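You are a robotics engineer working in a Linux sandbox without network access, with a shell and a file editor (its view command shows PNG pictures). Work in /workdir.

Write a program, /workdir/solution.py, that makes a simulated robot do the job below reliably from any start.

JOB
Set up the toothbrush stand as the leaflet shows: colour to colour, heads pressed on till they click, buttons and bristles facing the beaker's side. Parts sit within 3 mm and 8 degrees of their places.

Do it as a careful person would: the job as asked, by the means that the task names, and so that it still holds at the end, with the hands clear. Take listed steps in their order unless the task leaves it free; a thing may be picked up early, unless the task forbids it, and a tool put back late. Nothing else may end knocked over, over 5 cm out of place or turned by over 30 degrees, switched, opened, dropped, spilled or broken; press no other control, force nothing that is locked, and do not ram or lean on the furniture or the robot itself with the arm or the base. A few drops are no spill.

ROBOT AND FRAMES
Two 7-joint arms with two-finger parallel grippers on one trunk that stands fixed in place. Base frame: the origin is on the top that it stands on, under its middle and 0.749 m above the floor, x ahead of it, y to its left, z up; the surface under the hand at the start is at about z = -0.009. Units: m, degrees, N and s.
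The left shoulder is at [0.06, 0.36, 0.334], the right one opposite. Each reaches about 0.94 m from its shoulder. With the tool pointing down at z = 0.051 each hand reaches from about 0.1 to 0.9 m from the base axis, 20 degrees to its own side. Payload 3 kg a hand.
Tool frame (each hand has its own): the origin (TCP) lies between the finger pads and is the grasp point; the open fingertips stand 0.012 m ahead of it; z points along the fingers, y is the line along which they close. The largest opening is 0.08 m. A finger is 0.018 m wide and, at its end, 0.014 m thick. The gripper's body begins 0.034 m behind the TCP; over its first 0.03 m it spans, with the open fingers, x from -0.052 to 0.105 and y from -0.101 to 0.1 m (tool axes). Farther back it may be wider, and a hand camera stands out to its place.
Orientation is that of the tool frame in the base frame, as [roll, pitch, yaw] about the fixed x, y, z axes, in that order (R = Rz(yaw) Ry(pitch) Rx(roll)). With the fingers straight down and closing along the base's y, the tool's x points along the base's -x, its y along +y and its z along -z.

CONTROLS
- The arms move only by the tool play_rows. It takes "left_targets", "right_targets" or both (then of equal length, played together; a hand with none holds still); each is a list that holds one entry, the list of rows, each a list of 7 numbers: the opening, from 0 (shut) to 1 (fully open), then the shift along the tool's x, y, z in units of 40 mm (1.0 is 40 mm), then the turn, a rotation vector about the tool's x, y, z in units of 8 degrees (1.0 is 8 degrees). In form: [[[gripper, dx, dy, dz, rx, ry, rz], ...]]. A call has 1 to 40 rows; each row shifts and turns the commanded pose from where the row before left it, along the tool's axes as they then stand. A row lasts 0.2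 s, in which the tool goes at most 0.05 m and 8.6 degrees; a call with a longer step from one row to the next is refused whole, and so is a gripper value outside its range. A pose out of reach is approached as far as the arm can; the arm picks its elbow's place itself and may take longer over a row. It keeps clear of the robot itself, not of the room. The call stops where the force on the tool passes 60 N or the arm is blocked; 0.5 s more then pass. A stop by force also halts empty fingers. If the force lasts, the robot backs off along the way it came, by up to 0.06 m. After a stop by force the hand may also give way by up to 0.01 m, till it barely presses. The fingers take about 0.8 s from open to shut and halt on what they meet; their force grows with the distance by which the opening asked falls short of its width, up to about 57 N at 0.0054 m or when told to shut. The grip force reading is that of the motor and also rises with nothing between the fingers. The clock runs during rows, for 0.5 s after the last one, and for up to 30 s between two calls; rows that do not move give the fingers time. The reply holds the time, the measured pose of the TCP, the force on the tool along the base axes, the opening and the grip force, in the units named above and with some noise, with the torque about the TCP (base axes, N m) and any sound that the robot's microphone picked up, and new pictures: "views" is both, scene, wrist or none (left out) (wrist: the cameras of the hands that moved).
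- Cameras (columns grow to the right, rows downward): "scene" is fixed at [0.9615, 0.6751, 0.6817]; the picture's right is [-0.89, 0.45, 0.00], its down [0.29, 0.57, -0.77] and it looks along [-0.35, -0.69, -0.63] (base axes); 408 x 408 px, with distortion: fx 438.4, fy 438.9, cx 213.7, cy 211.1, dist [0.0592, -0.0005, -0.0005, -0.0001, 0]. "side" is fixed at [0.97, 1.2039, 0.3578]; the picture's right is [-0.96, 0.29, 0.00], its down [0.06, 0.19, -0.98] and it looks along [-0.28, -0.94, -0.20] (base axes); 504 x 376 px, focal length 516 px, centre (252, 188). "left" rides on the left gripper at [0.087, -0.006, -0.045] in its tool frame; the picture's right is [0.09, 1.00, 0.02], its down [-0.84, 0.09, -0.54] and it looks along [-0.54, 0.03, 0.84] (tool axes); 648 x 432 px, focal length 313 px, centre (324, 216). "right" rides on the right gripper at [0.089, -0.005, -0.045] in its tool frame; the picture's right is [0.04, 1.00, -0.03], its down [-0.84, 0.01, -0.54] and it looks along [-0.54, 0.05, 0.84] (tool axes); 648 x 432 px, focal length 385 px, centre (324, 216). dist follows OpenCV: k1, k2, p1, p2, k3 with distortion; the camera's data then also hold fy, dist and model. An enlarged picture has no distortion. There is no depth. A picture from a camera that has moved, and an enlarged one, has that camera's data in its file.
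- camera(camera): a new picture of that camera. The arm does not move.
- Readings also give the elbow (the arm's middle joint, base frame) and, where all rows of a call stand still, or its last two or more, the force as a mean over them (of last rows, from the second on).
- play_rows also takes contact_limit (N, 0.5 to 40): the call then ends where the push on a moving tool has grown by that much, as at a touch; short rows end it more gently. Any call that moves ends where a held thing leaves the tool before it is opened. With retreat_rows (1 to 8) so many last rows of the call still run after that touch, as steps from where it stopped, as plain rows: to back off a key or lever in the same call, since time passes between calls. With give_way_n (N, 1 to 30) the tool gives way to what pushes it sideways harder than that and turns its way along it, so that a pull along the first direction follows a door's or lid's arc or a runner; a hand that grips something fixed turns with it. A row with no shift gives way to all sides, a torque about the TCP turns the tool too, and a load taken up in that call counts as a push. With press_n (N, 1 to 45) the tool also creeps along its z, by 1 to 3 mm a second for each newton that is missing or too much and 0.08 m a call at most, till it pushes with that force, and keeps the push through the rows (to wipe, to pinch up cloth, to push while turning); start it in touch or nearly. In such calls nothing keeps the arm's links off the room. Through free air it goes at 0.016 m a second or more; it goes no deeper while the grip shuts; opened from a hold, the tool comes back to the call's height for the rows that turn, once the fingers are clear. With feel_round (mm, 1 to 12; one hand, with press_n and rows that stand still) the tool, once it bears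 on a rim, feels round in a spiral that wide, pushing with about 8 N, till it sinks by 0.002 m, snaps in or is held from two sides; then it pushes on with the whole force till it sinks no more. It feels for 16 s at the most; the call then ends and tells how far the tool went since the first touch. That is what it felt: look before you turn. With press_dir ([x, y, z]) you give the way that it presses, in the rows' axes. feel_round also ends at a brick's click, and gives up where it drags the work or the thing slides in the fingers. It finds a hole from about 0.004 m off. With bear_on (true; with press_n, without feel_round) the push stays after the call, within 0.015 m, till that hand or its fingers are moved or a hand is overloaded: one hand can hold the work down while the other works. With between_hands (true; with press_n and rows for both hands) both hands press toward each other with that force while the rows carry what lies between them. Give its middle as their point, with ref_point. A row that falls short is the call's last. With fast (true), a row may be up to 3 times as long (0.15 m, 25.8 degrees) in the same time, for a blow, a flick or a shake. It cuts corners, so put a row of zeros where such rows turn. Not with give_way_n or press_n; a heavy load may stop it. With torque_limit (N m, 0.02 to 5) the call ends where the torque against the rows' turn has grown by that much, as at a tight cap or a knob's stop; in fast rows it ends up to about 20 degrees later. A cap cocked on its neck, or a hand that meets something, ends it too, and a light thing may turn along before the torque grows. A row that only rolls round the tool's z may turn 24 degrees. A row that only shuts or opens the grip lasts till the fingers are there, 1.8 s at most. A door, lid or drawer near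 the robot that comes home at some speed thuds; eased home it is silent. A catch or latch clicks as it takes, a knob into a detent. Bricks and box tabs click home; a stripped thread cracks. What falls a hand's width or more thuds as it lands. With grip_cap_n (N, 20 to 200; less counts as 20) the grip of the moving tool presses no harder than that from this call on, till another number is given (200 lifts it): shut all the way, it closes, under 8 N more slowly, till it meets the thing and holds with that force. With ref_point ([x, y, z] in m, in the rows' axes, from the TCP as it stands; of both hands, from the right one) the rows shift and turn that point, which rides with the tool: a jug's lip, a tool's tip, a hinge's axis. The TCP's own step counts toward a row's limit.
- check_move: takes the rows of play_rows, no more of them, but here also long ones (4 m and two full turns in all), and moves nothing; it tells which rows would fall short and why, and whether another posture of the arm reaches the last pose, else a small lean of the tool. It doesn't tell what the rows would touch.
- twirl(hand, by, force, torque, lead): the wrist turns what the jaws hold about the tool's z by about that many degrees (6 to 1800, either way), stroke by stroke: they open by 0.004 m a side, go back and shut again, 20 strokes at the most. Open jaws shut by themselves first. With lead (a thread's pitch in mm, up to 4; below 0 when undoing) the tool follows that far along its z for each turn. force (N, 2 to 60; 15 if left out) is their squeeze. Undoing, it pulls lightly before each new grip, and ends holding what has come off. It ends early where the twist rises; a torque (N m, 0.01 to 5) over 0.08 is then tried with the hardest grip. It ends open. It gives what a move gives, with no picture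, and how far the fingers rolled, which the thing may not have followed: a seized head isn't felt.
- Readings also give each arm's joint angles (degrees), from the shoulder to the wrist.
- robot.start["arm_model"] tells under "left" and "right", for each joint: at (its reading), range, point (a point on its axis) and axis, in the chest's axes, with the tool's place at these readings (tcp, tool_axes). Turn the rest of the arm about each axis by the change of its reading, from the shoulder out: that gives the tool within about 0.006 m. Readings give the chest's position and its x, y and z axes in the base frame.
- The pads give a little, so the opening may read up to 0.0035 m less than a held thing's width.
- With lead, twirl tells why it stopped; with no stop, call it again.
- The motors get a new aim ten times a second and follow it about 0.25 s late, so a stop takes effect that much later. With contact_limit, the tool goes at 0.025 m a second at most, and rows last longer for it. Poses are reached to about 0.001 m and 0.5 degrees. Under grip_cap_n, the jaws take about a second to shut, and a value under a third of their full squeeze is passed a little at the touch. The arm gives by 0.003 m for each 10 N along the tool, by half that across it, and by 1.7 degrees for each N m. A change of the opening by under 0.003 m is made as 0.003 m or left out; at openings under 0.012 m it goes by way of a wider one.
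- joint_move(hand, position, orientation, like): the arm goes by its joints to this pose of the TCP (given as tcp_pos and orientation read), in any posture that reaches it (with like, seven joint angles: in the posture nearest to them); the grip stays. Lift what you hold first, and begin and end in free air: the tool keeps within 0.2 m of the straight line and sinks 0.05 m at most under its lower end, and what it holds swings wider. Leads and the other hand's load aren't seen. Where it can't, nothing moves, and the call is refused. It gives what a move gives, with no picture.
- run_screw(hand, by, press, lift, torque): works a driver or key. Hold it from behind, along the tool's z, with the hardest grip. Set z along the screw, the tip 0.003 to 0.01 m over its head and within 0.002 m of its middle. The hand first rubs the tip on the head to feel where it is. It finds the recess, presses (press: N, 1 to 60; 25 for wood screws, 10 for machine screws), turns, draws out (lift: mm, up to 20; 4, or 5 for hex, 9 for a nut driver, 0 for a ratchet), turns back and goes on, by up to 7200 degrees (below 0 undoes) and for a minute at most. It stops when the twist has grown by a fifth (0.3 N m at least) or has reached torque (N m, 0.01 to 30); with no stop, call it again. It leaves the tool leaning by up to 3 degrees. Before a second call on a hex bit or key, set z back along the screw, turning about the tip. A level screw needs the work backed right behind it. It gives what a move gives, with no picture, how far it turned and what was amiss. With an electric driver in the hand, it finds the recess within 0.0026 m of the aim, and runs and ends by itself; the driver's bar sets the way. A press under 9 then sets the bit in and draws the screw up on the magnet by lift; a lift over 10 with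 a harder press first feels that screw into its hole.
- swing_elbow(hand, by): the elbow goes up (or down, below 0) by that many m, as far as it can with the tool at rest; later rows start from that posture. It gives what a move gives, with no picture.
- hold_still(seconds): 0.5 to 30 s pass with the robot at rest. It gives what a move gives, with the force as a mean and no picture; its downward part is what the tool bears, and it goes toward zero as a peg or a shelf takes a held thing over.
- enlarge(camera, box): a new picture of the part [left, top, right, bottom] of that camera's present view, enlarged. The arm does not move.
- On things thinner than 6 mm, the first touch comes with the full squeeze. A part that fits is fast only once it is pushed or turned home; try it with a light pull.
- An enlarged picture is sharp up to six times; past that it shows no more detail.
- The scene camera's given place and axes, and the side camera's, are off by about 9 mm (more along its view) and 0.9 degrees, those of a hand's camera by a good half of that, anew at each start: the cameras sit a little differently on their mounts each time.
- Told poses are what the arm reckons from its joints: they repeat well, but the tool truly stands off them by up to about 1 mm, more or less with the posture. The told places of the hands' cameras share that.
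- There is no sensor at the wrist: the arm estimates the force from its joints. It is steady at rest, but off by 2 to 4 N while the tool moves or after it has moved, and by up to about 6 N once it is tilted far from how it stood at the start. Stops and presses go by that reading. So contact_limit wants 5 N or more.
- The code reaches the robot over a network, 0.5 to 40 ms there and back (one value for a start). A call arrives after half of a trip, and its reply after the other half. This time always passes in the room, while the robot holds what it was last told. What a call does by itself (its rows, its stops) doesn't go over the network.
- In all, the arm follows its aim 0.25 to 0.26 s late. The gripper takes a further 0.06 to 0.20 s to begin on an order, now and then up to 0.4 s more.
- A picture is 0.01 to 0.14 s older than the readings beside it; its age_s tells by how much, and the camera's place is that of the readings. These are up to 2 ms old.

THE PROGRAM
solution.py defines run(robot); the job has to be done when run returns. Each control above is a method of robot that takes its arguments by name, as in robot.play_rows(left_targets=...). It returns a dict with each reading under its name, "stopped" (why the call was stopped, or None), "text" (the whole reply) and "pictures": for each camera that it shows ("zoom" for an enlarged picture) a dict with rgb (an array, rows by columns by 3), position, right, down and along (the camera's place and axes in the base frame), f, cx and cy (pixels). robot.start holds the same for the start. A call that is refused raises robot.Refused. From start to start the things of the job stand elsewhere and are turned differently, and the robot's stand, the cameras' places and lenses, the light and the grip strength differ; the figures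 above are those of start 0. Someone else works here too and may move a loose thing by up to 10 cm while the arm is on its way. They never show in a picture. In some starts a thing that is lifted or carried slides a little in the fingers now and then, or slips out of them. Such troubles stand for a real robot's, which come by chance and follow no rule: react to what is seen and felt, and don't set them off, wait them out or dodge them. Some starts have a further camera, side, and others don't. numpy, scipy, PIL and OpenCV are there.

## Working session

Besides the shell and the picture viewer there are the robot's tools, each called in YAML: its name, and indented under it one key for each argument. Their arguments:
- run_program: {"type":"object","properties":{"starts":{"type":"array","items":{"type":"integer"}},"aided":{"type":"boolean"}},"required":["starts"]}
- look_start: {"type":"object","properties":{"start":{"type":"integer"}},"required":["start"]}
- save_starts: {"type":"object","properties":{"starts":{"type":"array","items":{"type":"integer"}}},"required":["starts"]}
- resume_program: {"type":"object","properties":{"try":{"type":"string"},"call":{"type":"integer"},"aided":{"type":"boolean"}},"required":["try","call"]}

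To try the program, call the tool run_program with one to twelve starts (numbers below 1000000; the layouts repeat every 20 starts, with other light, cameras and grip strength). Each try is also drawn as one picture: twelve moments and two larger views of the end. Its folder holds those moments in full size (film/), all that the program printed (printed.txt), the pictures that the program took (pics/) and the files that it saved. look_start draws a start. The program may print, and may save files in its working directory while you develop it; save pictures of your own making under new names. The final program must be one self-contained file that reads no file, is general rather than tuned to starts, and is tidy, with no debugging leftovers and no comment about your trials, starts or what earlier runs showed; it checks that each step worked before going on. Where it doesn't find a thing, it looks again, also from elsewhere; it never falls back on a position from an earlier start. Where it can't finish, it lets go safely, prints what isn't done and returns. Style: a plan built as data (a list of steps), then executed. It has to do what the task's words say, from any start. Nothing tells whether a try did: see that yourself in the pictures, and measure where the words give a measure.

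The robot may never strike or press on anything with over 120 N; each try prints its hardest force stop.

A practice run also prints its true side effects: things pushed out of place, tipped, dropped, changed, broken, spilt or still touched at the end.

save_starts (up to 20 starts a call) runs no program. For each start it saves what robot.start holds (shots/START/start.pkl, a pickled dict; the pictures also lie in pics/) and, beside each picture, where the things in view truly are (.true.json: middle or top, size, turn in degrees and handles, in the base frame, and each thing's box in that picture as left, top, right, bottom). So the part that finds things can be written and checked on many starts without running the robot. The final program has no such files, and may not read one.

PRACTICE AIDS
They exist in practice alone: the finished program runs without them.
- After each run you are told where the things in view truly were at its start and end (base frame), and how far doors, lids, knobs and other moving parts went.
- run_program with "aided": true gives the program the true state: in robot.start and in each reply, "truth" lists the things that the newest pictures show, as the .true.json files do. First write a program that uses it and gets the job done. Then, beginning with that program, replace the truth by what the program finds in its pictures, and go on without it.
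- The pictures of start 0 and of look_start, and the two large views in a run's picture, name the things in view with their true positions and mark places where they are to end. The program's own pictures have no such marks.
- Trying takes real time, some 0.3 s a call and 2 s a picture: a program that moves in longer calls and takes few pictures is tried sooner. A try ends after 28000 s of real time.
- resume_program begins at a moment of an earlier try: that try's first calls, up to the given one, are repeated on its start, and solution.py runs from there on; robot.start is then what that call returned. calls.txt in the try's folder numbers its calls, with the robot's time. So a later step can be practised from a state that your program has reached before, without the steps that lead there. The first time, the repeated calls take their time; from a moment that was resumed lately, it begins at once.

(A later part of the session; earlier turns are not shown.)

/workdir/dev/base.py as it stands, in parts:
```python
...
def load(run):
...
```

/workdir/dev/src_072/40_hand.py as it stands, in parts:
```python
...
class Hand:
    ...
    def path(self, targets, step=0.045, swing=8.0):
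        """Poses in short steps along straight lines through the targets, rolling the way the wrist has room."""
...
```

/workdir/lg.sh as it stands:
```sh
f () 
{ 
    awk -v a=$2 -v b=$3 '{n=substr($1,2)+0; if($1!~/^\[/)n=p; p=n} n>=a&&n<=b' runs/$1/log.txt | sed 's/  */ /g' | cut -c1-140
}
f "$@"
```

run_program:
  starts: [502,505,508,510,514,516]

```text
start 502: the program ran to its end; ended at 695 s after 499 calls; force stops 0; side effects: none; picture: runs/072_start502/film.png
truly, at the start (base frame, m): toothbrush stand middle [0.57, 0.012, 0.007], turned 96.0 degrees; toothbrush handle middle [0.617, -0.335, 0.075], turned 8.0 degrees; marker ring middle [0.437, 0.308, 0.0], turned 41.0 degrees; toothbrush handle middle [0.575, -0.252, 0.075], turned 71.0 degrees; marker ring middle [0.647, 0.424, -0.003], turned 84.0 degrees; toothbrush handle middle [0.524, -0.233, 0.075], turned -164.0 degrees; marker ring middle [0.579, 0.261, 0.0], turned -113.0 degrees; toothbrush handle middle [0.528, -0.386, 0.075], turned 161.0 degrees; marker ring middle [0.549, 0.354, 0.0], turned 142.0 degrees; rinsing beaker middle [0.689, -0.241, 0.036], turned -64.0 degrees; travel toothpaste middle [0.435, 0.202, 0.063], turned -146.0 degrees; brush head middle [0.534, 0.212, 0.033], turned 121.0 degrees; brush head middle [0.532, 0.248, 0.033], turned 125.0 degrees; brush head middle [0.502, 0.293, 0.033], turned 85.0 degrees; brush head middle [0.492, 0.336, 0.033], turned 138.0 degrees; brush head tray middle [0.521, 0.265, -0.001], turned 98.0 degrees
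truly, at the end (base frame, m): toothbrush stand middle [0.492, 0.004, 0.007], turned 96.0 degrees; toothbrush handle middle [0.459, -0.095, 0.08], turned 95.0 degrees; marker ring middle [0.459, -0.096, 0.133], turned -8.0 degrees; toothbrush handle middle [0.452, -0.033, 0.08], turned 96.0 degrees; marker ring middle [0.453, -0.033, 0.133], turned 24.0 degrees; toothbrush handle middle [0.446, 0.029, 0.08], turned 98.0 degrees; marker ring middle [0.446, 0.029, 0.133], turned -163.0 degrees; toothbrush handle middle [0.439, 0.093, 0.08], turned 96.0 degrees; marker ring middle [0.438, 0.093, 0.133], turned 101.0 degrees; rinsing beaker middle [0.532, -0.055, 0.05], turned -40.0 degrees; travel toothpaste middle [0.518, 0.07, 0.072], turned 97.0 degrees; brush head middle [0.447, 0.03, 0.176], turned 95.0 degrees; brush head middle [0.44, 0.093, 0.176], turned 97.0 degrees; brush head middle [0.461, -0.095, 0.176], turned 97.0 degrees; brush head middle [0.454, -0.032, 0.176], turned 96.0 degrees
Setback (1x): the stand's top is not felt where it was seen.
The toothbrush stand is set up.

start 505: the program ran to its end; ended at 698 s after 508 calls; force stops 0; side effects: none; picture: runs/072_start505/film.png
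truly, at the start (base frame, m): toothbrush stand middle [0.521, 0.111, 0.012], turned 93.0 degrees; toothbrush handle middle [0.469, -0.172, 0.075], turned 85.0 degrees; marker ring middle [0.42, 0.359, 0.007], turned -24.0 degrees; toothbrush handle middle [0.521, -0.178, 0.075], turned -40.0 degrees; marker ring middle [0.638, 0.345, 0.003], turned 5.0 degrees; toothbrush handle middle [0.441, -0.254, 0.075], turned 115.0 degrees; marker ring middle [0.623, 0.516, 0.003], turned 160.0 degrees; toothbrush handle middle [0.546, -0.232, 0.075], turned -95.0 degrees; marker ring middle [0.396, 0.468, 0.007], turned -66.0 degrees; rinsing beaker middle [0.622, -0.202, 0.039], turned -40.0 degrees; travel toothpaste middle [0.526, 0.46, 0.064], turned 44.0 degrees; brush head middle [0.463, 0.288, 0.037], turned 13.0 degrees; brush head middle [0.479, 0.334, 0.037], turned 132.0 degrees; brush head middle [0.478, 0.413, 0.037], turned 75.0 degrees; brush head middle [0.453, 0.448, 0.037], turned 89.0 degrees; handle tray middle [0.549, -0.208, 0.004], turned 91.0 degrees
truly, at the end (base frame, m): toothbrush stand middle [0.521, 0.111, 0.012], turned 93.0 degrees; toothbrush handle middle [0.486, 0.022, 0.079], turned 94.0 degrees; marker ring middle [0.485, 0.023, 0.128], turned -62.0 degrees; toothbrush handle middle [0.483, 0.081, 0.079], turned 94.0 degrees; marker ring middle [0.483, 0.081, 0.128], turned 24.0 degrees; toothbrush handle middle [0.48, 0.137, 0.079], turned 93.0 degrees; marker ring middle [0.48, 0.137, 0.128], turned 124.0 degrees; toothbrush handle middle [0.476, 0.196, 0.079], turned 93.0 degrees; marker ring middle [0.476, 0.196, 0.128], turned 156.0 degrees; rinsing beaker middle [0.554, 0.056, 0.051], turned 7.0 degrees; travel toothpaste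 middle [0.548, 0.171, 0.072], turned -86.0 degrees; brush head middle [0.485, 0.081, 0.167], turned 93.0 degrees; brush head middle [0.487, 0.022, 0.167], turned 93.0 degrees; brush head middle [0.482, 0.138, 0.167], turned 93.0 degrees; brush head middle [0.478, 0.196, 0.167], turned 92.0 degrees
Setback (1x): the ring (orange) is not where it was.
The toothbrush stand is set up.

start 508: the program ran to its end; ended at 729 s after 555 calls; force stops 0; side effects: none; picture: runs/072_start508/film.png
truly, at the start (base frame, m): toothbrush stand middle [0.493, 0.091, 0.007], turned 65.0 degrees; toothbrush handle middle [0.495, -0.184, 0.067], turned 110.0 degrees; marker ring middle [0.497, 0.493, -0.002], turned -116.0 degrees; toothbrush handle middle [0.516, -0.249, 0.067], turned 99.0 degrees; marker ring middle [0.428, 0.358, 0.002], turned -159.0 degrees; toothbrush handle middle [0.423, -0.178, 0.067], turned -93.0 degrees; marker ring middle [0.397, 0.255, 0.002], turned -67.0 degrees; toothbrush handle middle [0.484, -0.309, 0.067], turned -104.0 degrees; marker ring middle [0.373, 0.482, -0.002], turned 176.0 degrees; rinsing beaker middle [0.597, -0.125, 0.033], turned 131.0 degrees; travel toothpaste middle [0.549, 0.51, 0.052], turned -31.0 degrees; brush head middle [0.465, 0.263, 0.031], turned 80.0 degrees; brush head middle [0.464, 0.303, 0.031], turned 133.0 degrees; brush head middle [0.472, 0.358, 0.031], turned 83.0 degrees; brush head middle [0.448, 0.38, 0.031], turned 117.0 degrees; handle tray middle [0.528, -0.204, -0.001], turned 115.0 degrees
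truly, at the end (base frame, m): toothbrush stand middle [0.493, 0.091, 0.007], turned 65.0 degrees; toothbrush handle middle [0.424, 0.033, 0.07], turned 64.0 degrees; marker ring middle [0.424, 0.033, 0.116], turned -155.0 degrees; toothbrush handle middle [0.448, 0.082, 0.07], turned 66.0 degrees; marker ring middle [0.448, 0.082, 0.116], turned -163.0 degrees; toothbrush handle middle [0.471, 0.131, 0.07], turned 66.0 degrees; marker ring middle [0.471, 0.132, 0.116], turned -41.0 degrees; toothbrush handle middle [0.493, 0.181, 0.07], turned 65.0 degrees; marker ring middle [0.494, 0.181, 0.116], turned 135.0 degrees; rinsing beaker middle [0.496, 0.03, 0.044], turned -179.0 degrees; travel toothpaste middle [0.541, 0.129, 0.063], turned -115.0 degrees; brush head middle [0.425, 0.032, 0.154], turned 65.0 degrees; brush head middle [0.449, 0.081, 0.154], turned 65.0 degrees; brush head middle [0.472, 0.131, 0.154], turned 65.0 degrees; brush head middle [0.495, 0.18, 0.154], turned 65.0 degrees
The toothbrush stand is set up.

start 510: the program ran to its end; ended at 727 s after 543 calls; force stops 0; side effects: none; picture: runs/072_start510/film.png
truly, at the start (base frame, m): toothbrush stand middle [0.453, -0.028, 0.006], turned 121.0 degrees; toothbrush handle middle [0.667, -0.18, 0.065], turned 117.0 degrees; marker ring middle [0.418, 0.302, -0.003], turned 14.0 degrees; toothbrush handle middle [0.696, -0.266, 0.065], turned 66.0 degrees; marker ring middle [0.209, 0.198, 0.001], turned 41.0 degrees; toothbrush handle middle [0.638, -0.338, 0.065], turned -66.0 degrees; marker ring middle [0.321, 0.389, -0.003], turned -59.0 degrees; toothbrush handle middle [0.599, -0.251, 0.065], turned -106.0 degrees; marker ring middle [0.337,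 0.22, 0.001], turned 143.0 degrees; rinsing beaker middle [0.717, -0.132, 0.032], turned 55.0 degrees; travel toothpaste middle [0.279, 0.085, 0.054], turned -162.0 degrees; brush head middle [0.372, 0.159, 0.029], turned 143.0 degrees; brush head middle [0.31, 0.171, 0.029], turned 132.0 degrees; brush head middle [0.269, 0.212, 0.029], turned 122.0 degrees; brush head middle [0.242, 0.246, 0.029], turned 132.0 degrees; brush head tray middle [0.313, 0.203, 0.001], turned 131.0 degrees
truly, at the end (base frame, m): toothbrush stand middle [0.454, -0.028, 0.006], turned 121.0 degrees; toothbrush handle middle [0.463, -0.116, 0.069], turned 121.0 degrees; marker ring middle [0.463, -0.116, 0.114], turned -25.0 degrees; toothbrush handle middle [0.435, -0.069, 0.069], turned 121.0 degrees; marker ring middle [0.435, -0.069, 0.114], turned 12.0 degrees; toothbrush handle middle [0.407, -0.024, 0.069], turned 122.0 degrees; marker ring middle [0.407, -0.024, 0.114], turned -108.0 degrees; toothbrush handle middle [0.38, 0.022, 0.069], turned 121.0 degrees; marker ring middle [0.38, 0.022, 0.114], turned 26.0 degrees; rinsing beaker middle [0.505, -0.059, 0.043], turned 131.0 degrees; travel toothpaste middle [0.45, 0.033, 0.062], turned -59.0 degrees; brush head middle [0.464, -0.115, 0.15], turned 121.0 degrees; brush head middle [0.409, -0.023, 0.151], turned 122.0 degrees; brush head middle [0.436, -0.068, 0.15], turned 122.0 degrees; brush head middle [0.381, 0.023, 0.15], turned 122.0 degrees
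Setback (1x): the handle (yellow) does not sit right.
The toothbrush stand is set up.

start 514: the program ran to its end; ended at 673 s after 479 calls; force stops 0; side effects: none; picture: runs/072_start514/film.png
truly, at the start (base frame, m): toothbrush stand middle [0.479, -0.006, 0.006], turned 91.0 degrees; toothbrush handle middle [0.488, -0.236, 0.073], turned -167.0 degrees; marker ring middle [0.667, 0.32, -0.004], turned 115.0 degrees; toothbrush handle middle [0.547, -0.324, 0.073], turned -142.0 degrees; marker ring middle [0.444, 0.198, 0.0], turned -147.0 degrees; toothbrush handle middle [0.556, -0.224, 0.073], turned 154.0 degrees; marker ring middle [0.672, 0.199, -0.004], turned -53.0 degrees; toothbrush handle middle [0.474, -0.369, 0.073], turned 176.0 degrees; marker ring middle [0.559, 0.407, -0.004], turned 35.0 degrees; rinsing beaker middle [0.615, -0.325, 0.035], turned 36.0 degrees; travel toothpaste middle [0.449, 0.387, 0.057], turned -74.0 degrees; brush head middle [0.49, 0.201, 0.032], turned 148.0 degrees; brush head middle [0.511, 0.246, 0.032], turned 96.0 degrees; brush head middle [0.486, 0.273, 0.032], turned 87.0 degrees; brush head middle [0.494, 0.335, 0.032], turned 93.0 degrees; brush head tray middle [0.51, 0.254, 0.0], turned 92.0 degrees
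truly, at the end (base frame, m): toothbrush stand middle [0.479, -0.006, 0.006], turned 91.0 degrees; toothbrush handle middle [0.439, -0.098, 0.077], turned 89.0 degrees; marker ring middle [0.438, -0.098, 0.129], turned 80.0 degrees; toothbrush handle middle [0.437, -0.037, 0.077], turned 91.0 degrees; marker ring middle [0.437, -0.037, 0.129], turned 176.0 degrees; toothbrush handle middle [0.437, 0.024, 0.077], turned 91.0 degrees; marker ring middle [0.437, 0.024, 0.129], turned -86.0 degrees; toothbrush handle middle [0.435, 0.084, 0.077], turned 90.0 degrees; marker ring middle [0.435, 0.084, 0.129], turned -10.0 degrees; rinsing beaker middle [0.512, -0.065, 0.048], turned 64.0 degrees; travel toothpaste middle [0.51, 0.056, 0.069], turned -89.0 degrees; brush head middle [0.44, -0.098, 0.17], turned 92.0 degrees; brush head middle [0.439, 0.024, 0.17], turned 92.0 degrees; brush head middle [0.439, -0.037, 0.17], turned 91.0 degrees; brush head middle [0.437, 0.085, 0.17], turned 91.0 degrees
Setback (1x): the fingers do not hold the ring (purple) alone.
The toothbrush stand is set up.

start 516: the program ran to its end; ended at 626 s after 450 calls; force stops 0; side effects: none; picture: runs/072_start516/film.png
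truly, at the start (base frame, m): toothbrush stand middle [0.455, -0.001, 0.008], turned 88.0 degrees; toothbrush handle middle [0.518, -0.234, 0.074], turned 64.0 degrees; marker ring middle [0.627, 0.23, 0.002], turned 76.0 degrees; toothbrush handle middle [0.529, -0.363, 0.074], turned 67.0 degrees; marker ring middle [0.679, 0.244, 0.002], turned 67.0 degrees; toothbrush handle middle [0.489, -0.354, 0.074], turned -154.0 degrees; marker ring middle [0.594, 0.261, 0.002], turned 107.0 degrees; toothbrush handle middle [0.447, -0.244, 0.074], turned -81.0 degrees; marker ring middle [0.653, 0.352, 0.002], turned 141.0 degrees; rinsing beaker middle [0.572, -0.236, 0.037], turned -20.0 degrees; travel toothpaste middle [0.517, 0.387, 0.062], turned -153.0 degrees; brush head middle [0.567, 0.221, 0.034], turned 109.0 degrees; brush head middle [0.552, 0.262, 0.034], turned 113.0 degrees; brush head middle [0.588, 0.316, 0.034], turned 39.0 degrees; brush head middle [0.587, 0.37, 0.034], turned 96.0 degrees; handle tray middle [0.55, -0.303, -0.001], turned 106.0 degrees
truly, at the end (base frame, m): toothbrush stand middle [0.456, -0.001, 0.008], turned 88.0 degrees; toothbrush handle middle [0.411, -0.09, 0.079], turned 84.0 degrees; marker ring middle [0.411, -0.09, 0.13], turned 32.0 degrees; toothbrush handle middle [0.413, -0.029, 0.079], turned 87.0 degrees; marker ring middle [0.413, -0.029, 0.13], turned 35.0 degrees; toothbrush handle middle [0.414, 0.032, 0.079], turned 89.0 degrees; marker ring middle [0.414, 0.032, 0.13], turned 93.0 degrees; toothbrush handle middle [0.415, 0.092, 0.079], turned 88.0 degrees; marker ring middle [0.415, 0.092, 0.13], turned 108.0 degrees; rinsing beaker middle [0.486, -0.062, 0.049], turned 40.0 degrees; travel toothpaste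 middle [0.489, 0.06, 0.071], turned 88.0 degrees; brush head middle [0.415, -0.029, 0.172], turned 89.0 degrees; brush head middle [0.413, -0.09, 0.172], turned 88.0 degrees; brush head middle [0.417, 0.092, 0.172], turned 88.0 degrees; brush head middle [0.415, 0.032, 0.172], turned 89.0 degrees
The toothbrush stand is set up.
```

```bash
cd /workdir && cat > dev/ends.py <<'EOF'
import glob,cv2,numpy as np,sys,json,os
ims=[]
for d in sorted(glob.glob(f'/workdir/runs/{sys.argv[1]}_*')):
    fs=sorted(glob.glob(d+'/pics/*_zoom.png'),key=lambda f:int(os.path.basename(f).split('_')[0]))
    f=[f for f in fs[-7:] if json.load(open(f[:-4]+'.json'))['position'][2]>0.0]
    f=min(f[::-1][:6],key=lambda g:(json.load(open(g[:-4]+'.json'))['f']>480, -fs.index(g)))
    im=cv2.resize(cv2.imread(f)[::-1,::-1],(540,360),interpolation=cv2.INTER_AREA); cv2.putText(im,d[-3:],(5,25),0,.8,(0,0,255),2); ims.append(im)
while len(ims)%3: ims.append(0*ims[0])
cv2.imwrite(f'/tmp/ends_{sys.argv[1]}.png',np.vstack([np.hstack(ims[i:i+3]) for i in range(0,len(ims),3)]))
EOF
python3 dev/ends.py 072; python3 - <<'EOF'
import glob,cv2,numpy as np,os
fs=sorted(glob.glob('/workdir/runs/072_start502/pics/*_zoom.png'),key=lambda f:int(os.path.basename(f).split('_')[0]))[:18]
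ims=[]
for f in fs:
    im=cv2.resize(cv2.imread(f),(240,160),interpolation=cv2.INTER_AREA); cv2.putText(im,f.split('/')[-1][:3],(2,14),0,.5,(0,255,255),1); ims.append(im)
cv2.imwrite('/tmp/s502.png',np.vstack([np.hstack(ims[i:i+6]) for i in range(0,len(ims),6)]))
EOF
```

```text
(no output)
```

View /tmp/ends_072.png

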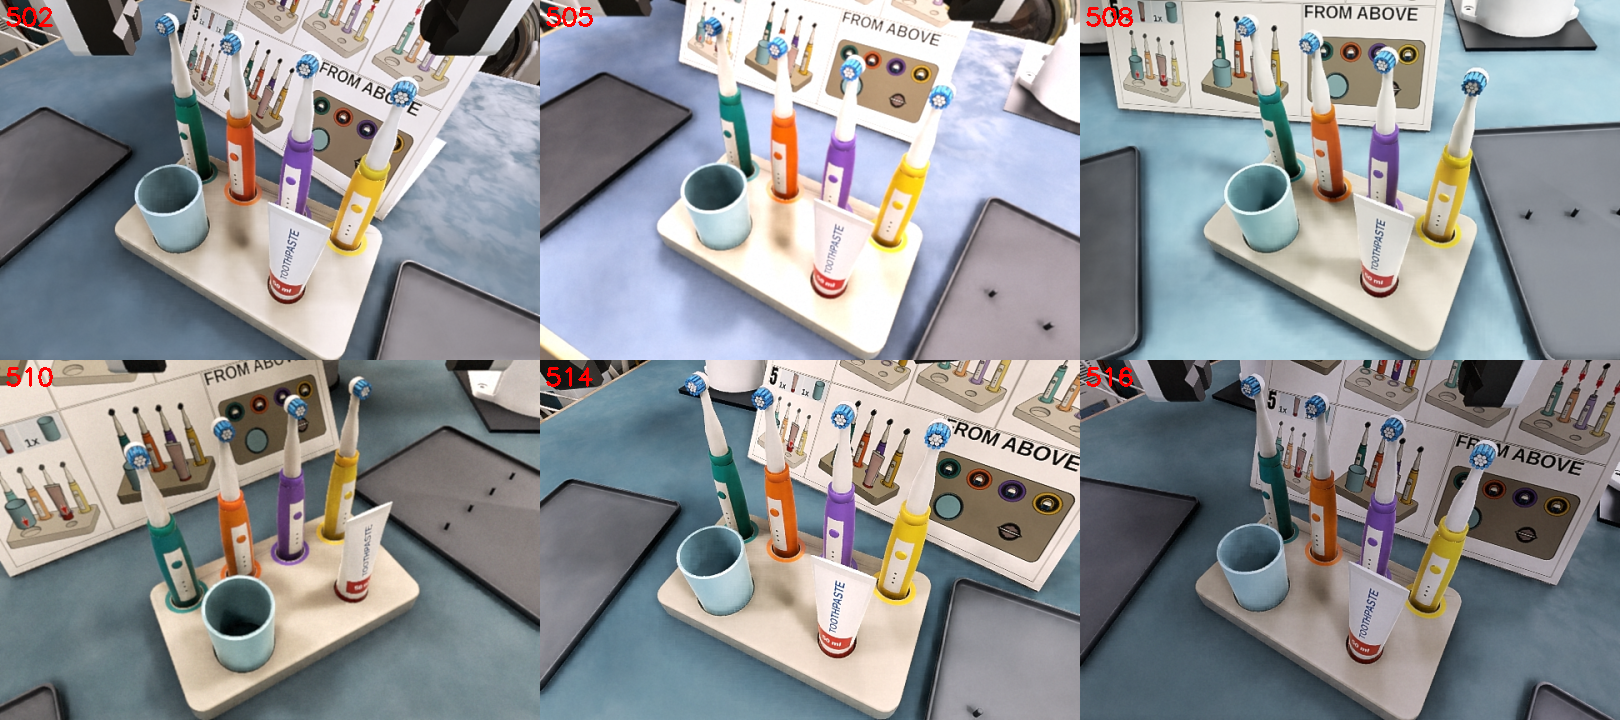

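View /tmp/s502.png

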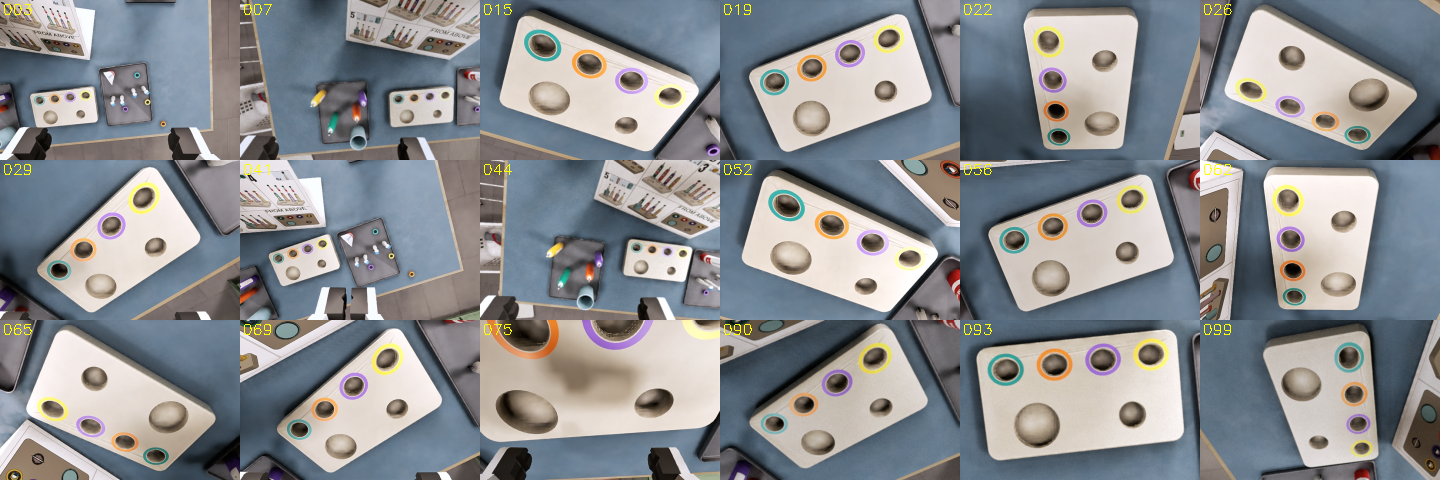

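run_program:
  starts: [512,513,515,517,519,511]

```text
start 512: the program ran to its end; ended at 739 s after 543 calls; force stops 0; side effects: none; picture: runs/073_start512/film.png
truly, at the start (base frame, m): toothbrush stand middle [0.476, 0.005, 0.012], turned 97.0 degrees; toothbrush handle middle [0.479, -0.363, 0.074], turned 150.0 degrees; marker ring middle [0.447, 0.225, 0.007], turned 85.0 degrees; toothbrush handle middle [0.447, -0.234, 0.074], turned -96.0 degrees; marker ring middle [0.39, 0.415, 0.003], turned 136.0 degrees; toothbrush handle middle [0.518, -0.349, 0.074], turned 59.0 degrees; marker ring middle [0.492, 0.331, 0.007], turned -152.0 degrees; toothbrush handle middle [0.527, -0.259, 0.074], turned -55.0 degrees; marker ring middle [0.483, 0.379, 0.007], turned 74.0 degrees; rinsing beaker middle [0.624, -0.322, 0.039], turned 99.0 degrees; travel toothpaste middle [0.529, 0.313, 0.013], turned 0.0 degrees; brush head middle [0.505, 0.222, 0.037], turned 104.0 degrees; brush head middle [0.502, 0.261, 0.037], turned 144.0 degrees; brush head middle [0.497, 0.307, 0.037], turned 103.0 degrees; brush head middle [0.44, 0.336, 0.037], turned 110.0 degrees; brush head tray middle [0.493, 0.291, 0.007], turned 112.0 degrees
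truly, at the end (base frame, m): toothbrush stand middle [0.476, 0.005, 0.012], turned 97.0 degrees; toothbrush handle middle [0.449, -0.084, 0.078], turned 97.0 degrees; marker ring middle [0.449, -0.084, 0.126], turned 50.0 degrees; toothbrush handle middle [0.441, -0.027, 0.078], turned 97.0 degrees; marker ring middle [0.441, -0.028, 0.126], turned 85.0 degrees; toothbrush handle middle [0.433, 0.028, 0.078], turned 99.0 degrees; marker ring middle [0.433, 0.028, 0.126], turned 157.0 degrees; toothbrush handle middle [0.427, 0.084, 0.078], turned 96.0 degrees; marker ring middle [0.428, 0.084, 0.126], turned -9.0 degrees; rinsing beaker middle [0.513, -0.047, 0.051], turned 124.0 degrees; travel toothpaste middle [0.498, 0.064, 0.071], turned -82.0 degrees; brush head middle [0.435, 0.028, 0.164], turned 97.0 degrees; brush head middle [0.442, -0.027, 0.164], turned 97.0 degrees; brush head middle [0.451, -0.084, 0.164], turned 98.0 degrees; brush head middle [0.429, 0.084, 0.164], turned 92.0 degrees
The toothbrush stand is set up.

start 513: the program ran to its end; ended at 1129 s after 785 calls; force stops 2, the hardest at 89 N; side effects: none; picture: runs/073_start513/film.png
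truly, at the start (base frame, m): toothbrush stand middle [0.471, 0.031, 0.01], turned 103.0 degrees; toothbrush handle middle [0.532, -0.159, 0.075], turned 60.0 degrees; marker ring middle [0.507, 0.299, 0.004], turned -46.0 degrees; toothbrush handle middle [0.429, -0.278, 0.075], turned -93.0 degrees; marker ring middle [0.566, 0.418, 0.005], turned 10.0 degrees; toothbrush handle middle [0.465, -0.173, 0.075], turned -155.0 degrees; marker ring middle [0.543, 0.376, 0.004], turned 70.0 degrees; toothbrush handle middle [0.542, -0.263, 0.075], turned -129.0 degrees; marker ring middle [0.405, 0.445, 0.0], turned -38.0 degrees; rinsing beaker middle [0.612, -0.282, 0.038], turned 113.0 degrees; travel toothpaste middle [0.465, 0.451, 0.059], turned 7.0 degrees; brush head middle [0.463, 0.24, 0.035], turned 87.0 degrees; brush head middle [0.445, 0.275, 0.035], turned 141.0 degrees; brush head middle [0.477, 0.312, 0.035], turned 73.0 degrees; brush head middle [0.446, 0.353, 0.035], turned 157.0 degrees; brush head tray middle [0.458, 0.298, 0.003], turned 100.0 degrees
truly, at the end (base frame, m): toothbrush stand middle [0.471, 0.031, 0.01], turned 103.0 degrees; toothbrush handle middle [0.451, -0.064, 0.079], turned 104.0 degrees; marker ring middle [0.451, -0.064, 0.129], turned -107.0 degrees; toothbrush handle middle [0.438, -0.007, 0.079], turned 103.0 degrees; marker ring middle [0.438, -0.007, 0.129], turned -131.0 degrees; toothbrush handle middle [0.425, 0.05, 0.079], turned 103.0 degrees; marker ring middle [0.425, 0.051, 0.129], turned 41.0 degrees; toothbrush handle middle [0.412, 0.109, 0.079], turned 100.0 degrees; marker ring middle [0.411, 0.109, 0.129], turned -161.0 degrees; rinsing beaker middle [0.514, -0.019, 0.05], turned 141.0 degrees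; travel toothpaste middle [0.487, 0.095, 0.071], turned -76.0 degrees; brush head middle [0.413, 0.109, 0.169], turned 102.0 degrees; brush head middle [0.453, -0.064, 0.169], turned 103.0 degrees; brush head middle [0.439, -0.007, 0.169], turned 102.0 degrees; brush head middle [0.426, 0.051, 0.169], turned 102.0 degrees
The toothbrush stand is set up.

start 515: the program ran to its end; ended at 1069 s after 720 calls; force stops 0; side effects: none; picture: runs/073_start515/film.png
truly, at the start (base frame, m): toothbrush stand middle [0.444, -0.058, 0.014], turned 92.0 degrees; toothbrush handle middle [0.381, -0.295, 0.08], turned -41.0 degrees; marker ring middle [0.544, 0.357, 0.004], turned 45.0 degrees; toothbrush handle middle [0.458, -0.283, 0.08], turned 33.0 degrees; marker ring middle [0.536, 0.143, 0.008], turned -143.0 degrees; toothbrush handle middle [0.419, -0.407, 0.08], turned 118.0 degrees; marker ring middle [0.669, 0.218, 0.009], turned 113.0 degrees; toothbrush handle middle [0.472, -0.407, 0.08], turned 165.0 degrees; marker ring middle [0.632, 0.23, 0.008], turned -48.0 degrees; rinsing beaker middle [0.552, -0.363, 0.043], turned 154.0 degrees; travel toothpaste middle [0.441, 0.287, 0.068], turned 93.0 degrees; brush head middle [0.478, 0.173, 0.04], turned 40.0 degrees; brush head middle [0.503, 0.199, 0.04], turned 89.0 degrees; brush head middle [0.551, 0.231, 0.04], turned 12.0 degrees; brush head middle [0.54, 0.268, 0.04], turned 43.0 degrees; handle tray middle [0.486, -0.332, 0.005], turned 97.0 degrees
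truly, at the end (base frame, m): toothbrush stand middle [0.445, -0.06, 0.014], turned 92.0 degrees; toothbrush handle middle [0.406, -0.152, 0.085], turned 91.0 degrees; marker ring middle [0.406, -0.152, 0.136], turned -6.0 degrees; toothbrush handle middle [0.404, -0.091, 0.085], turned 93.0 degrees; marker ring middle [0.404, -0.091, 0.136], turned -159.0 degrees; toothbrush handle middle [0.401, -0.032, 0.085], turned 92.0 degrees; marker ring middle [0.401, -0.031, 0.136], turned 49.0 degrees; toothbrush handle middle [0.4, 0.03, 0.085], turned 94.0 degrees; marker ring middle [0.4, 0.03, 0.136], turned -78.0 degrees; rinsing beaker middle [0.479, -0.119, 0.056], turned -172.0 degrees; travel toothpaste middle [0.474, 0.002, 0.077], turned 92.0 degrees; brush head middle [0.408, -0.152, 0.178], turned 93.0 degrees; brush head middle [0.401, 0.031, 0.178], turned 92.0 degrees; brush head middle [0.406, -0.091, 0.178], turned 92.0 degrees; brush head middle [0.403, -0.031, 0.178], turned 92.0 degrees
Setback (1x): a part is out of place.
Setback (1x): the ring (purple) is not where it was.
The toothbrush stand is set up.

start 517: the program ran to its end; ended at 672 s after 490 calls; force stops 0; side effects: none; picture: runs/073_start517/film.png
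truly, at the start (base frame, m): toothbrush stand middle [0.491, 0.053, 0.004], turned 78.0 degrees; toothbrush handle middle [0.522, -0.166, 0.064], turned -34.0 degrees; marker ring middle [0.421, 0.32, -0.002], turned 118.0 degrees; toothbrush handle middle [0.49, -0.31, 0.064], turned 98.0 degrees; marker ring middle [0.616, 0.426, -0.002], turned -57.0 degrees; toothbrush handle middle [0.443, -0.278, 0.064], turned -126.0 degrees; marker ring middle [0.429, 0.396, -0.002], turned 139.0 degrees; toothbrush handle middle [0.449, -0.193, 0.064], turned -119.0 degrees; marker ring middle [0.601, 0.496, -0.005], turned 65.0 degrees; rinsing beaker middle [0.587, -0.282, 0.03], turned -61.0 degrees; travel toothpaste middle [0.467, 0.316, 0.053], turned -52.0 degrees; brush head middle [0.514, 0.272, 0.027], turned 103.0 degrees; brush head middle [0.528, 0.34, 0.027], turned 114.0 degrees; brush head middle [0.53, 0.374, 0.027], turned 40.0 degrees; brush head middle [0.528, 0.45, 0.027], turned 98.0 degrees; handle tray middle [0.515, -0.239, -0.004], turned 88.0 degrees
truly, at the end (base frame, m): toothbrush stand middle [0.491, 0.053, 0.004], turned 78.0 degrees; toothbrush handle middle [0.435, -0.02, 0.068], turned 78.0 degrees; marker ring middle [0.435, -0.02, 0.115], turned 85.0 degrees; toothbrush handle middle [0.447, 0.034, 0.068], turned 77.0 degrees; marker ring middle [0.447, 0.035, 0.115], turned -114.0 degrees; toothbrush handle middle [0.458, 0.088, 0.068], turned 78.0 degrees; marker ring middle [0.458, 0.087, 0.115], turned 99.0 degrees; toothbrush handle middle [0.47, 0.142, 0.068], turned 78.0 degrees; marker ring middle [0.47, 0.142, 0.115], turned 22.0 degrees; rinsing beaker middle [0.508, -0.007, 0.041], turned -26.0 degrees; travel toothpaste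 middle [0.531, 0.101, 0.061], turned -102.0 degrees; brush head middle [0.437, -0.02, 0.153], turned 77.0 degrees; brush head middle [0.46, 0.087, 0.153], turned 78.0 degrees; brush head middle [0.471, 0.142, 0.152], turned 78.0 degrees; brush head middle [0.449, 0.034, 0.152], turned 77.0 degrees
The toothbrush stand is set up.

start 519: the program ran to its end; ended at 676 s after 483 calls; force stops 0; side effects: none; picture: runs/073_start519/film.png
truly, at the start (base frame, m): toothbrush stand middle [0.432, -0.03, 0.006], turned 93.0 degrees; toothbrush handle middle [0.4, -0.313, 0.07], turned -83.0 degrees; marker ring middle [0.545, 0.26, 0.0], turned -95.0 degrees; toothbrush handle middle [0.481, -0.292, 0.07], turned -166.0 degrees; marker ring middle [0.548, 0.198, 0.0], turned -47.0 degrees; toothbrush handle middle [0.41, -0.393, 0.07], turned -156.0 degrees; marker ring middle [0.424, 0.253, 0.0], turned -43.0 degrees; toothbrush handle middle [0.499, -0.43, 0.07], turned -93.0 degrees; marker ring middle [0.561, 0.344, -0.004], turned 77.0 degrees; rinsing beaker middle [0.599, -0.314, 0.034], turned -77.0 degrees; travel toothpaste middle [0.654, 0.361, 0.055], turned -124.0 degrees; brush head middle [0.498, 0.137, 0.031], turned 77.0 degrees; brush head middle [0.502, 0.208, 0.031], turned 145.0 degrees; brush head middle [0.524, 0.233, 0.031], turned 70.0 degrees; brush head middle [0.497, 0.284, 0.031], turned 104.0 degrees; brush head tray middle [0.517, 0.217, -0.001], turned 90.0 degrees
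truly, at the end (base frame, m): toothbrush stand middle [0.432, -0.03, 0.006], turned 93.0 degrees; toothbrush handle middle [0.395, -0.119, 0.075], turned 93.0 degrees; marker ring middle [0.395, -0.119, 0.125], turned -158.0 degrees; toothbrush handle middle [0.392, -0.062, 0.075], turned 93.0 degrees; marker ring middle [0.391, -0.062, 0.125], turned -78.0 degrees; toothbrush handle middle [0.389, -0.002, 0.075], turned 93.0 degrees; marker ring middle [0.389, -0.002, 0.125], turned -63.0 degrees; toothbrush handle middle [0.386, 0.058, 0.075], turned 93.0 degrees; marker ring middle [0.385, 0.058, 0.125], turned 53.0 degrees; rinsing beaker middle [0.466, -0.087, 0.046], turned -32.0 degrees; travel toothpaste middle [0.459, 0.03, 0.067], turned 94.0 degrees; brush head middle [0.397, -0.119, 0.165], turned 93.0 degrees; brush head middle [0.394, -0.062, 0.165], turned 93.0 degrees; brush head middle [0.391, -0.002, 0.165], turned 93.0 degrees; brush head middle [0.388, 0.058, 0.165], turned 93.0 degrees
The toothbrush stand is set up.

start 511: the program ran to its end; ended at 639 s after 476 calls; force stops 0; side effects: none; picture: runs/073_start511/film.png
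truly, at the start (base frame, m): toothbrush stand middle [0.458, -0.059, 0.007], turned 136.0 degrees; toothbrush handle middle [0.623, -0.245, 0.074], turned -85.0 degrees; marker ring middle [0.322, 0.348, -0.003], turned -78.0 degrees; toothbrush handle middle [0.563, -0.28, 0.074], turned -81.0 degrees; marker ring middle [0.345, 0.185, 0.001], turned -175.0 degrees; toothbrush handle middle [0.63, -0.364, 0.074], turned 75.0 degrees; marker ring middle [0.248, 0.304, -0.003], turned -74.0 degrees; toothbrush handle middle [0.67, -0.293, 0.074], turned 21.0 degrees; marker ring middle [0.308, 0.243, 0.001], turned 127.0 degrees; rinsing beaker middle [0.772, -0.282, 0.036], turned -45.0 degrees; travel toothpaste middle [0.2, 0.156, 0.062], turned 147.0 degrees; brush head middle [0.342, 0.087, 0.033], turned 141.0 degrees; brush head middle [0.338, 0.148, 0.033], turned 173.0 degrees; brush head middle [0.276, 0.208, 0.033], turned 110.0 degrees; brush head middle [0.242, 0.232, 0.033], turned 101.0 degrees; leaflet middle [0.315, -0.288, 0.125], turned 132.0 degrees
truly, at the end (base frame, m): toothbrush stand middle [0.458, -0.059, 0.007], turned 136.0 degrees; toothbrush handle middle [0.493, -0.154, 0.078], turned 136.0 degrees; marker ring middle [0.493, -0.154, 0.13], turned -29.0 degrees; toothbrush handle middle [0.45, -0.111, 0.078], turned 136.0 degrees; marker ring middle [0.451, -0.111, 0.13], turned 125.0 degrees; toothbrush handle middle [0.408, -0.068, 0.078], turned 136.0 degrees; marker ring middle [0.408, -0.067, 0.13], turned -113.0 degrees; toothbrush handle middle [0.364, -0.025, 0.078], turned 134.0 degrees; marker ring middle [0.363, -0.025, 0.13], turned 149.0 degrees; rinsing beaker middle [0.524, -0.079, 0.049], turned 77.0 degrees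; travel toothpaste middle [0.437, 0.006, 0.07], turned 137.0 degrees; brush head middle [0.494, -0.153, 0.171], turned 135.0 degrees; brush head middle [0.452, -0.11, 0.171], turned 135.0 degrees; brush head middle [0.365, -0.024, 0.171], turned 135.0 degrees; brush head middle [0.409, -0.067, 0.171], turned 136.0 degrees
The toothbrush stand is set up.
```

```bash
cd /workdir && python3 dev/ends.py 073; for r in 069_start413 069_start415 069_start433 064_start335; do echo == $r; grep -h "levered\|60 N\|around\|TRUTH moved\|gripped" runs/$r/log.txt | sed 's/  */ /g' | grep -B1 -A2 "levered\|60 N" | cut -c1-170; done
```

```text
== 069_start413
[405 p69] gripped 18.9 of 20.9 0.0 
[409 p69] levered [567.2 417.1 14.3] [-1.2 -0.1 13.9] [-0.68, 0.9, -0.1] 0.0192
[412 p70] TRUTH moved brush head tray [0.458, 0.298, 0.003] 100.0 -> [0.477, 0.299, 0.008] 102.0 2
[412 p70] around [ 0. 0. 40.9 14.3 0. ]
--
[446 p76] gripped 19.2 of 20.8 0.0 
[450 p76] levered [566.1 416. 15.4] [ 0.6 -0.5 13.8] [-0.32, 0.56, 0.09] 0.0192
[453 p77] TRUTH moved brush head tray [0.462, 0.293, 0.003] 103.0 -> [0.473, 0.3, 0.007] 102.0 2
[453 p77] around [0. 0. 5.6 0. 0. ]
--
[487 p83] gripped 19.2 of 20.8 0.0 
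[491 p83] levered [565.4 415.6 15.4] [-1.3 -0.5 16.1] [-0.11, 0.41, 0.0] 0.0189
[494 p84] around [100. 0. 100. 0. 0.]
[557 p92] gripped 18.6 of 20.9 0.0 
== 069_start415
[422 p69] gripped 19.6 of 21.6 0.0 
[426 p69] levered [667.7 216.8 18.4] [-5.7 -3.8 13.5] [0.44, 0.92, 0.03] 0.0202
[429 p70] TRUTH moved brush head tray [0.525, 0.219, 0.007] 69.0 -> [0.539, 0.216, 0.011] 68.0 2
[429 p70] around [ 0. 76.6 0. 0. 0. ]
--
[459 p76] gripped 19.7 of 21.5 0.0 
[463 p76] stopped stopped in row 19 (left hand): the force on the tool passed its limit at 60 N (the readings are from after the stop); the commanded pose is now the meas
[463 p76] levered [666.1 216.3 20.7] [-0.6 -2.4 1. ] [0.04, 0.02, 0.0] 0.0207
[466 p77] TRUTH moved brush head tray [0.523, 0.221, 0.007] 68.0 -> [0.528, 0.25, 0.007] 59.0 0
[466 p77] around [100. 84.8 100. 100. 0. ]
== 069_start433
[33 p7] stopped stopped in row 10 (left hand): the force on the tool passed its limit at 60 N (the readings are from after the stop); the commanded pose is now the measur
[136 p31] gripped 23.7 of 24.3 0.0 
[155 p34] gripped 23.7 of 24.3 0.0 
--
[404 p69] gripped 18.9 of 21.0 0.0 
[408 p69] levered [566.2 417.9 14.7] [-1.6 -2.1 14.7] [-0.11, 0.78, -0.1] 0.0195
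[411 p70] TRUTH moved brush head tray [0.458, 0.298, 0.003] 100.0 -> [0.475, 0.3, 0.008] 101.0 2
[411 p70] around [ 7.5 2.4 75.8 51.3 0. ]
--
[445 p76] gripped 19.5 of 20.8 0.0 
[449 p76] levered [564.6 415.1 15.5] [-0.1 -0.1 14.9] [-0.17, 0.61, 0.02] 0.0195
[452 p77] TRUTH moved brush head tray [0.46, 0.294, 0.003] 102.0 -> [0.472, 0.299, 0.007] 101.0 2
[452 p77] around [ 0. 0. 65.1 46.8 0. ]
--
[486 p83] gripped 20.2 of 20.9 0.0 
[490 p83] levered [564.2 412.3 15.9] [-0.4 -0.4 16. ] [-0.06, 0.41, 0.09] 0.02
[493 p84] TRUTH moved brush head tray [0.457, 0.293, 0.003] 102.0 -> [0.459, 0.295, 0.003] 101.0 0
[493 p84] around [100. 0. 100. 0. 0.]
== 064_start335
[476 p84] gripped 20.5 of 21.6 0.0 
[480 p84] levered [668. 217.4 18.3] [-0.8 0.1 12.5] [0.63, 1.06, -0.03] 0.0212
[491 p85] TRUTH moved marker ring [0.669, 0.218, 0.009] 113.0 -> [0.667, 0.218, 0.011] 113.0 0
[514 p90] gripped 20.7 of 21.6 0.0 
[518 p90] levered [667.5 218.5 19.3] [ 1.6 0.4 13.9] [0.25, 0.42, -0.25] 0.0193
[531 p91] TRUTH moved marker ring [0.667, 0.218, 0.011] 113.0 -> [0.68, 0.192, 0.009] 38.0 90
[531 p91] TRUTH moved brush head tray [0.525, 0.219, 0.007] 69.0 -> [0.519, 0.176, 0.007] 84.0 0
```

View /tmp/ends_073.png

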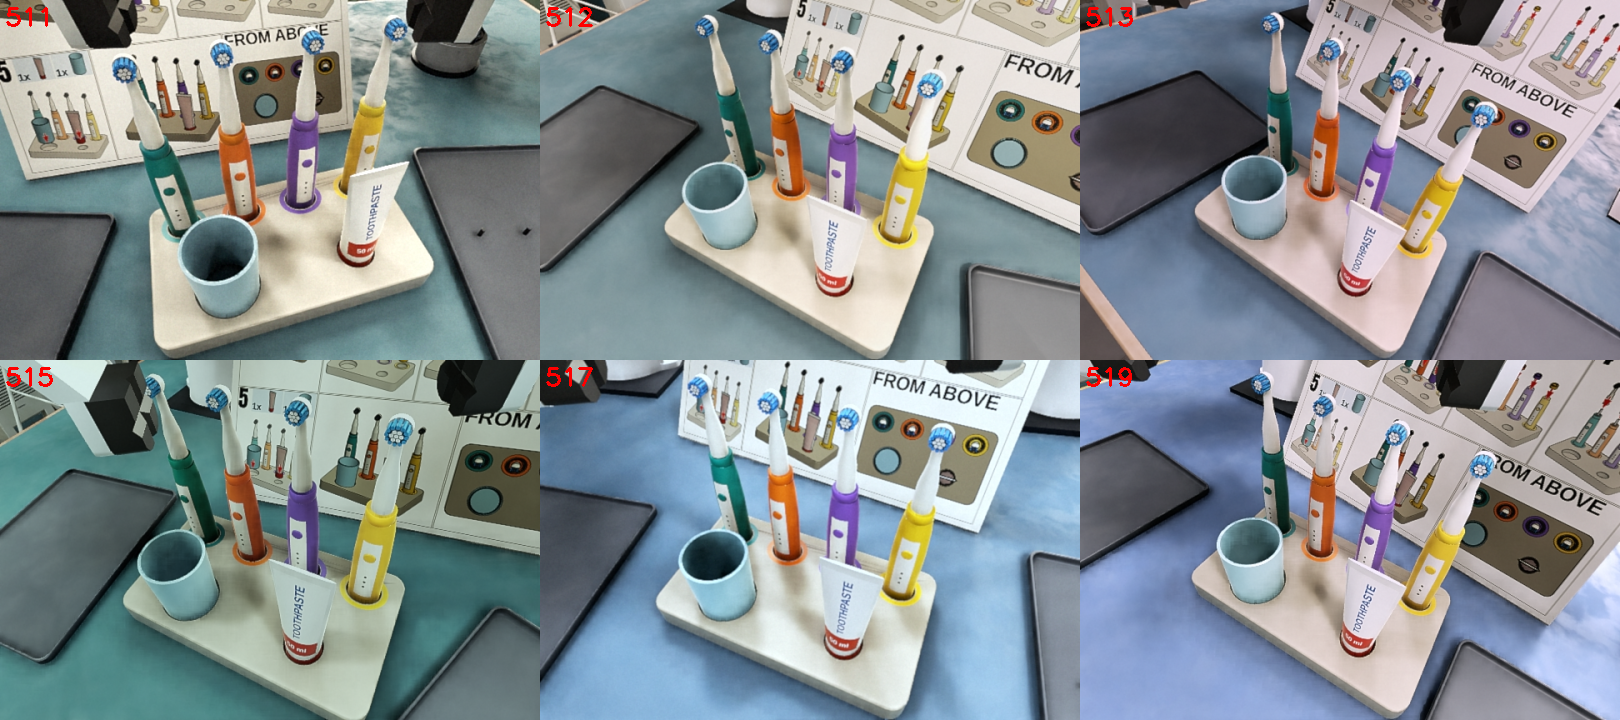

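```bash
cd /workdir && awk '{d=$2-p; p=$2; if($4=="play_rows" && (d>7.5 || f>0) && $1>380 && $1<560){printf "%s:%.1f ",$1,d; f=(d>7.5)?2:f-1}}' runs/073_start513/calls.txt; echo; sed -n 28,40p runs/073_start513/calls.txt | tr '\n' ';'; echo; grep -h "passed its limit" runs/0[2-7]*/log.txt | sed 's/(the readings.*//' | awk '{print $1,$2,$(NF-1)}' | tr '\n' ';'; echo; grep -l "passed its limit" runs/0[2-7]*/log.txt | tr '\n' ' '; bash lg.sh 069_start433 25 45
```

```text
417:8.5 418:8.5 419:8.6 420:7.5 421:1.9 458:8.3 459:1.1 460:3.6 495:8.5 496:3.3 497:1.7 
28 31.1 s enlarge;29 31.2 s check_move;30 35.5 s play_rows;31 35.6 s enlarge;32 38.6 s play_rows;33 41.4 s play_rows;34 42.5 s play_rows;35 43.6 s play_rows;36 43.7 s enlarge;37 45.4 s play_rows;38 45.4 s check_move;39 49.6 s play_rows;40 50.9 s joint_move;
[107 p25] 70;[142 p33] 64;[127 p35] 70;[128 p35] 60;[29 p12] 60;[28 p8] 60;[28 p10] 75;[30 p11] 60;[79 p15] 71;[365 p75] 60;[25 p7] 60;[285 p62] 66;[285 p62] 66;[335 p69] 60;[459 p79] 60;[479 p87] 62;[513 p93] 80;[463 p76] 60;[33 p7] 60;
runs/022_start133/log.txt runs/026_start125/log.txt runs/032_start175/log.txt runs/033_start175/log.txt runs/034_start175/log.txt runs/040_start193/log.txt runs/041_start215/log.txt runs/041_start235/log.txt runs/042_start244/log.txt runs/048_start310/log.txt runs/062_start333/log.txt runs/069_start415/log.txt runs/069_start433/log.txt [31 p7] calibration [5] 0.28 [] [470.4 31.6 24.6]
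[33 p7] stopped stopped in row 10 (left hand): the force on the tool passed its limit at 60 N (the readings are from after the stop); the co
[39 p8] unwind [ 14.2 -20. -17.4 106.6 -5.7 92.5 -2.5] [ -7.8 -18.9 0. 106.7 0.1 92.2 -7.8]
[43 p8] unwind [ -0.5 -25.6 11.4 112.1 4.8 92.8 17.2] [ 15. -24.9 0. 112.1 -0.2 92.5 22. ]
[45 p8] unwind [23.9 -3.2 29.8 89.6 0.5 92.9 75. ] [55. -2.9 -0. 89.8 -1. 92.8 76.2]
```

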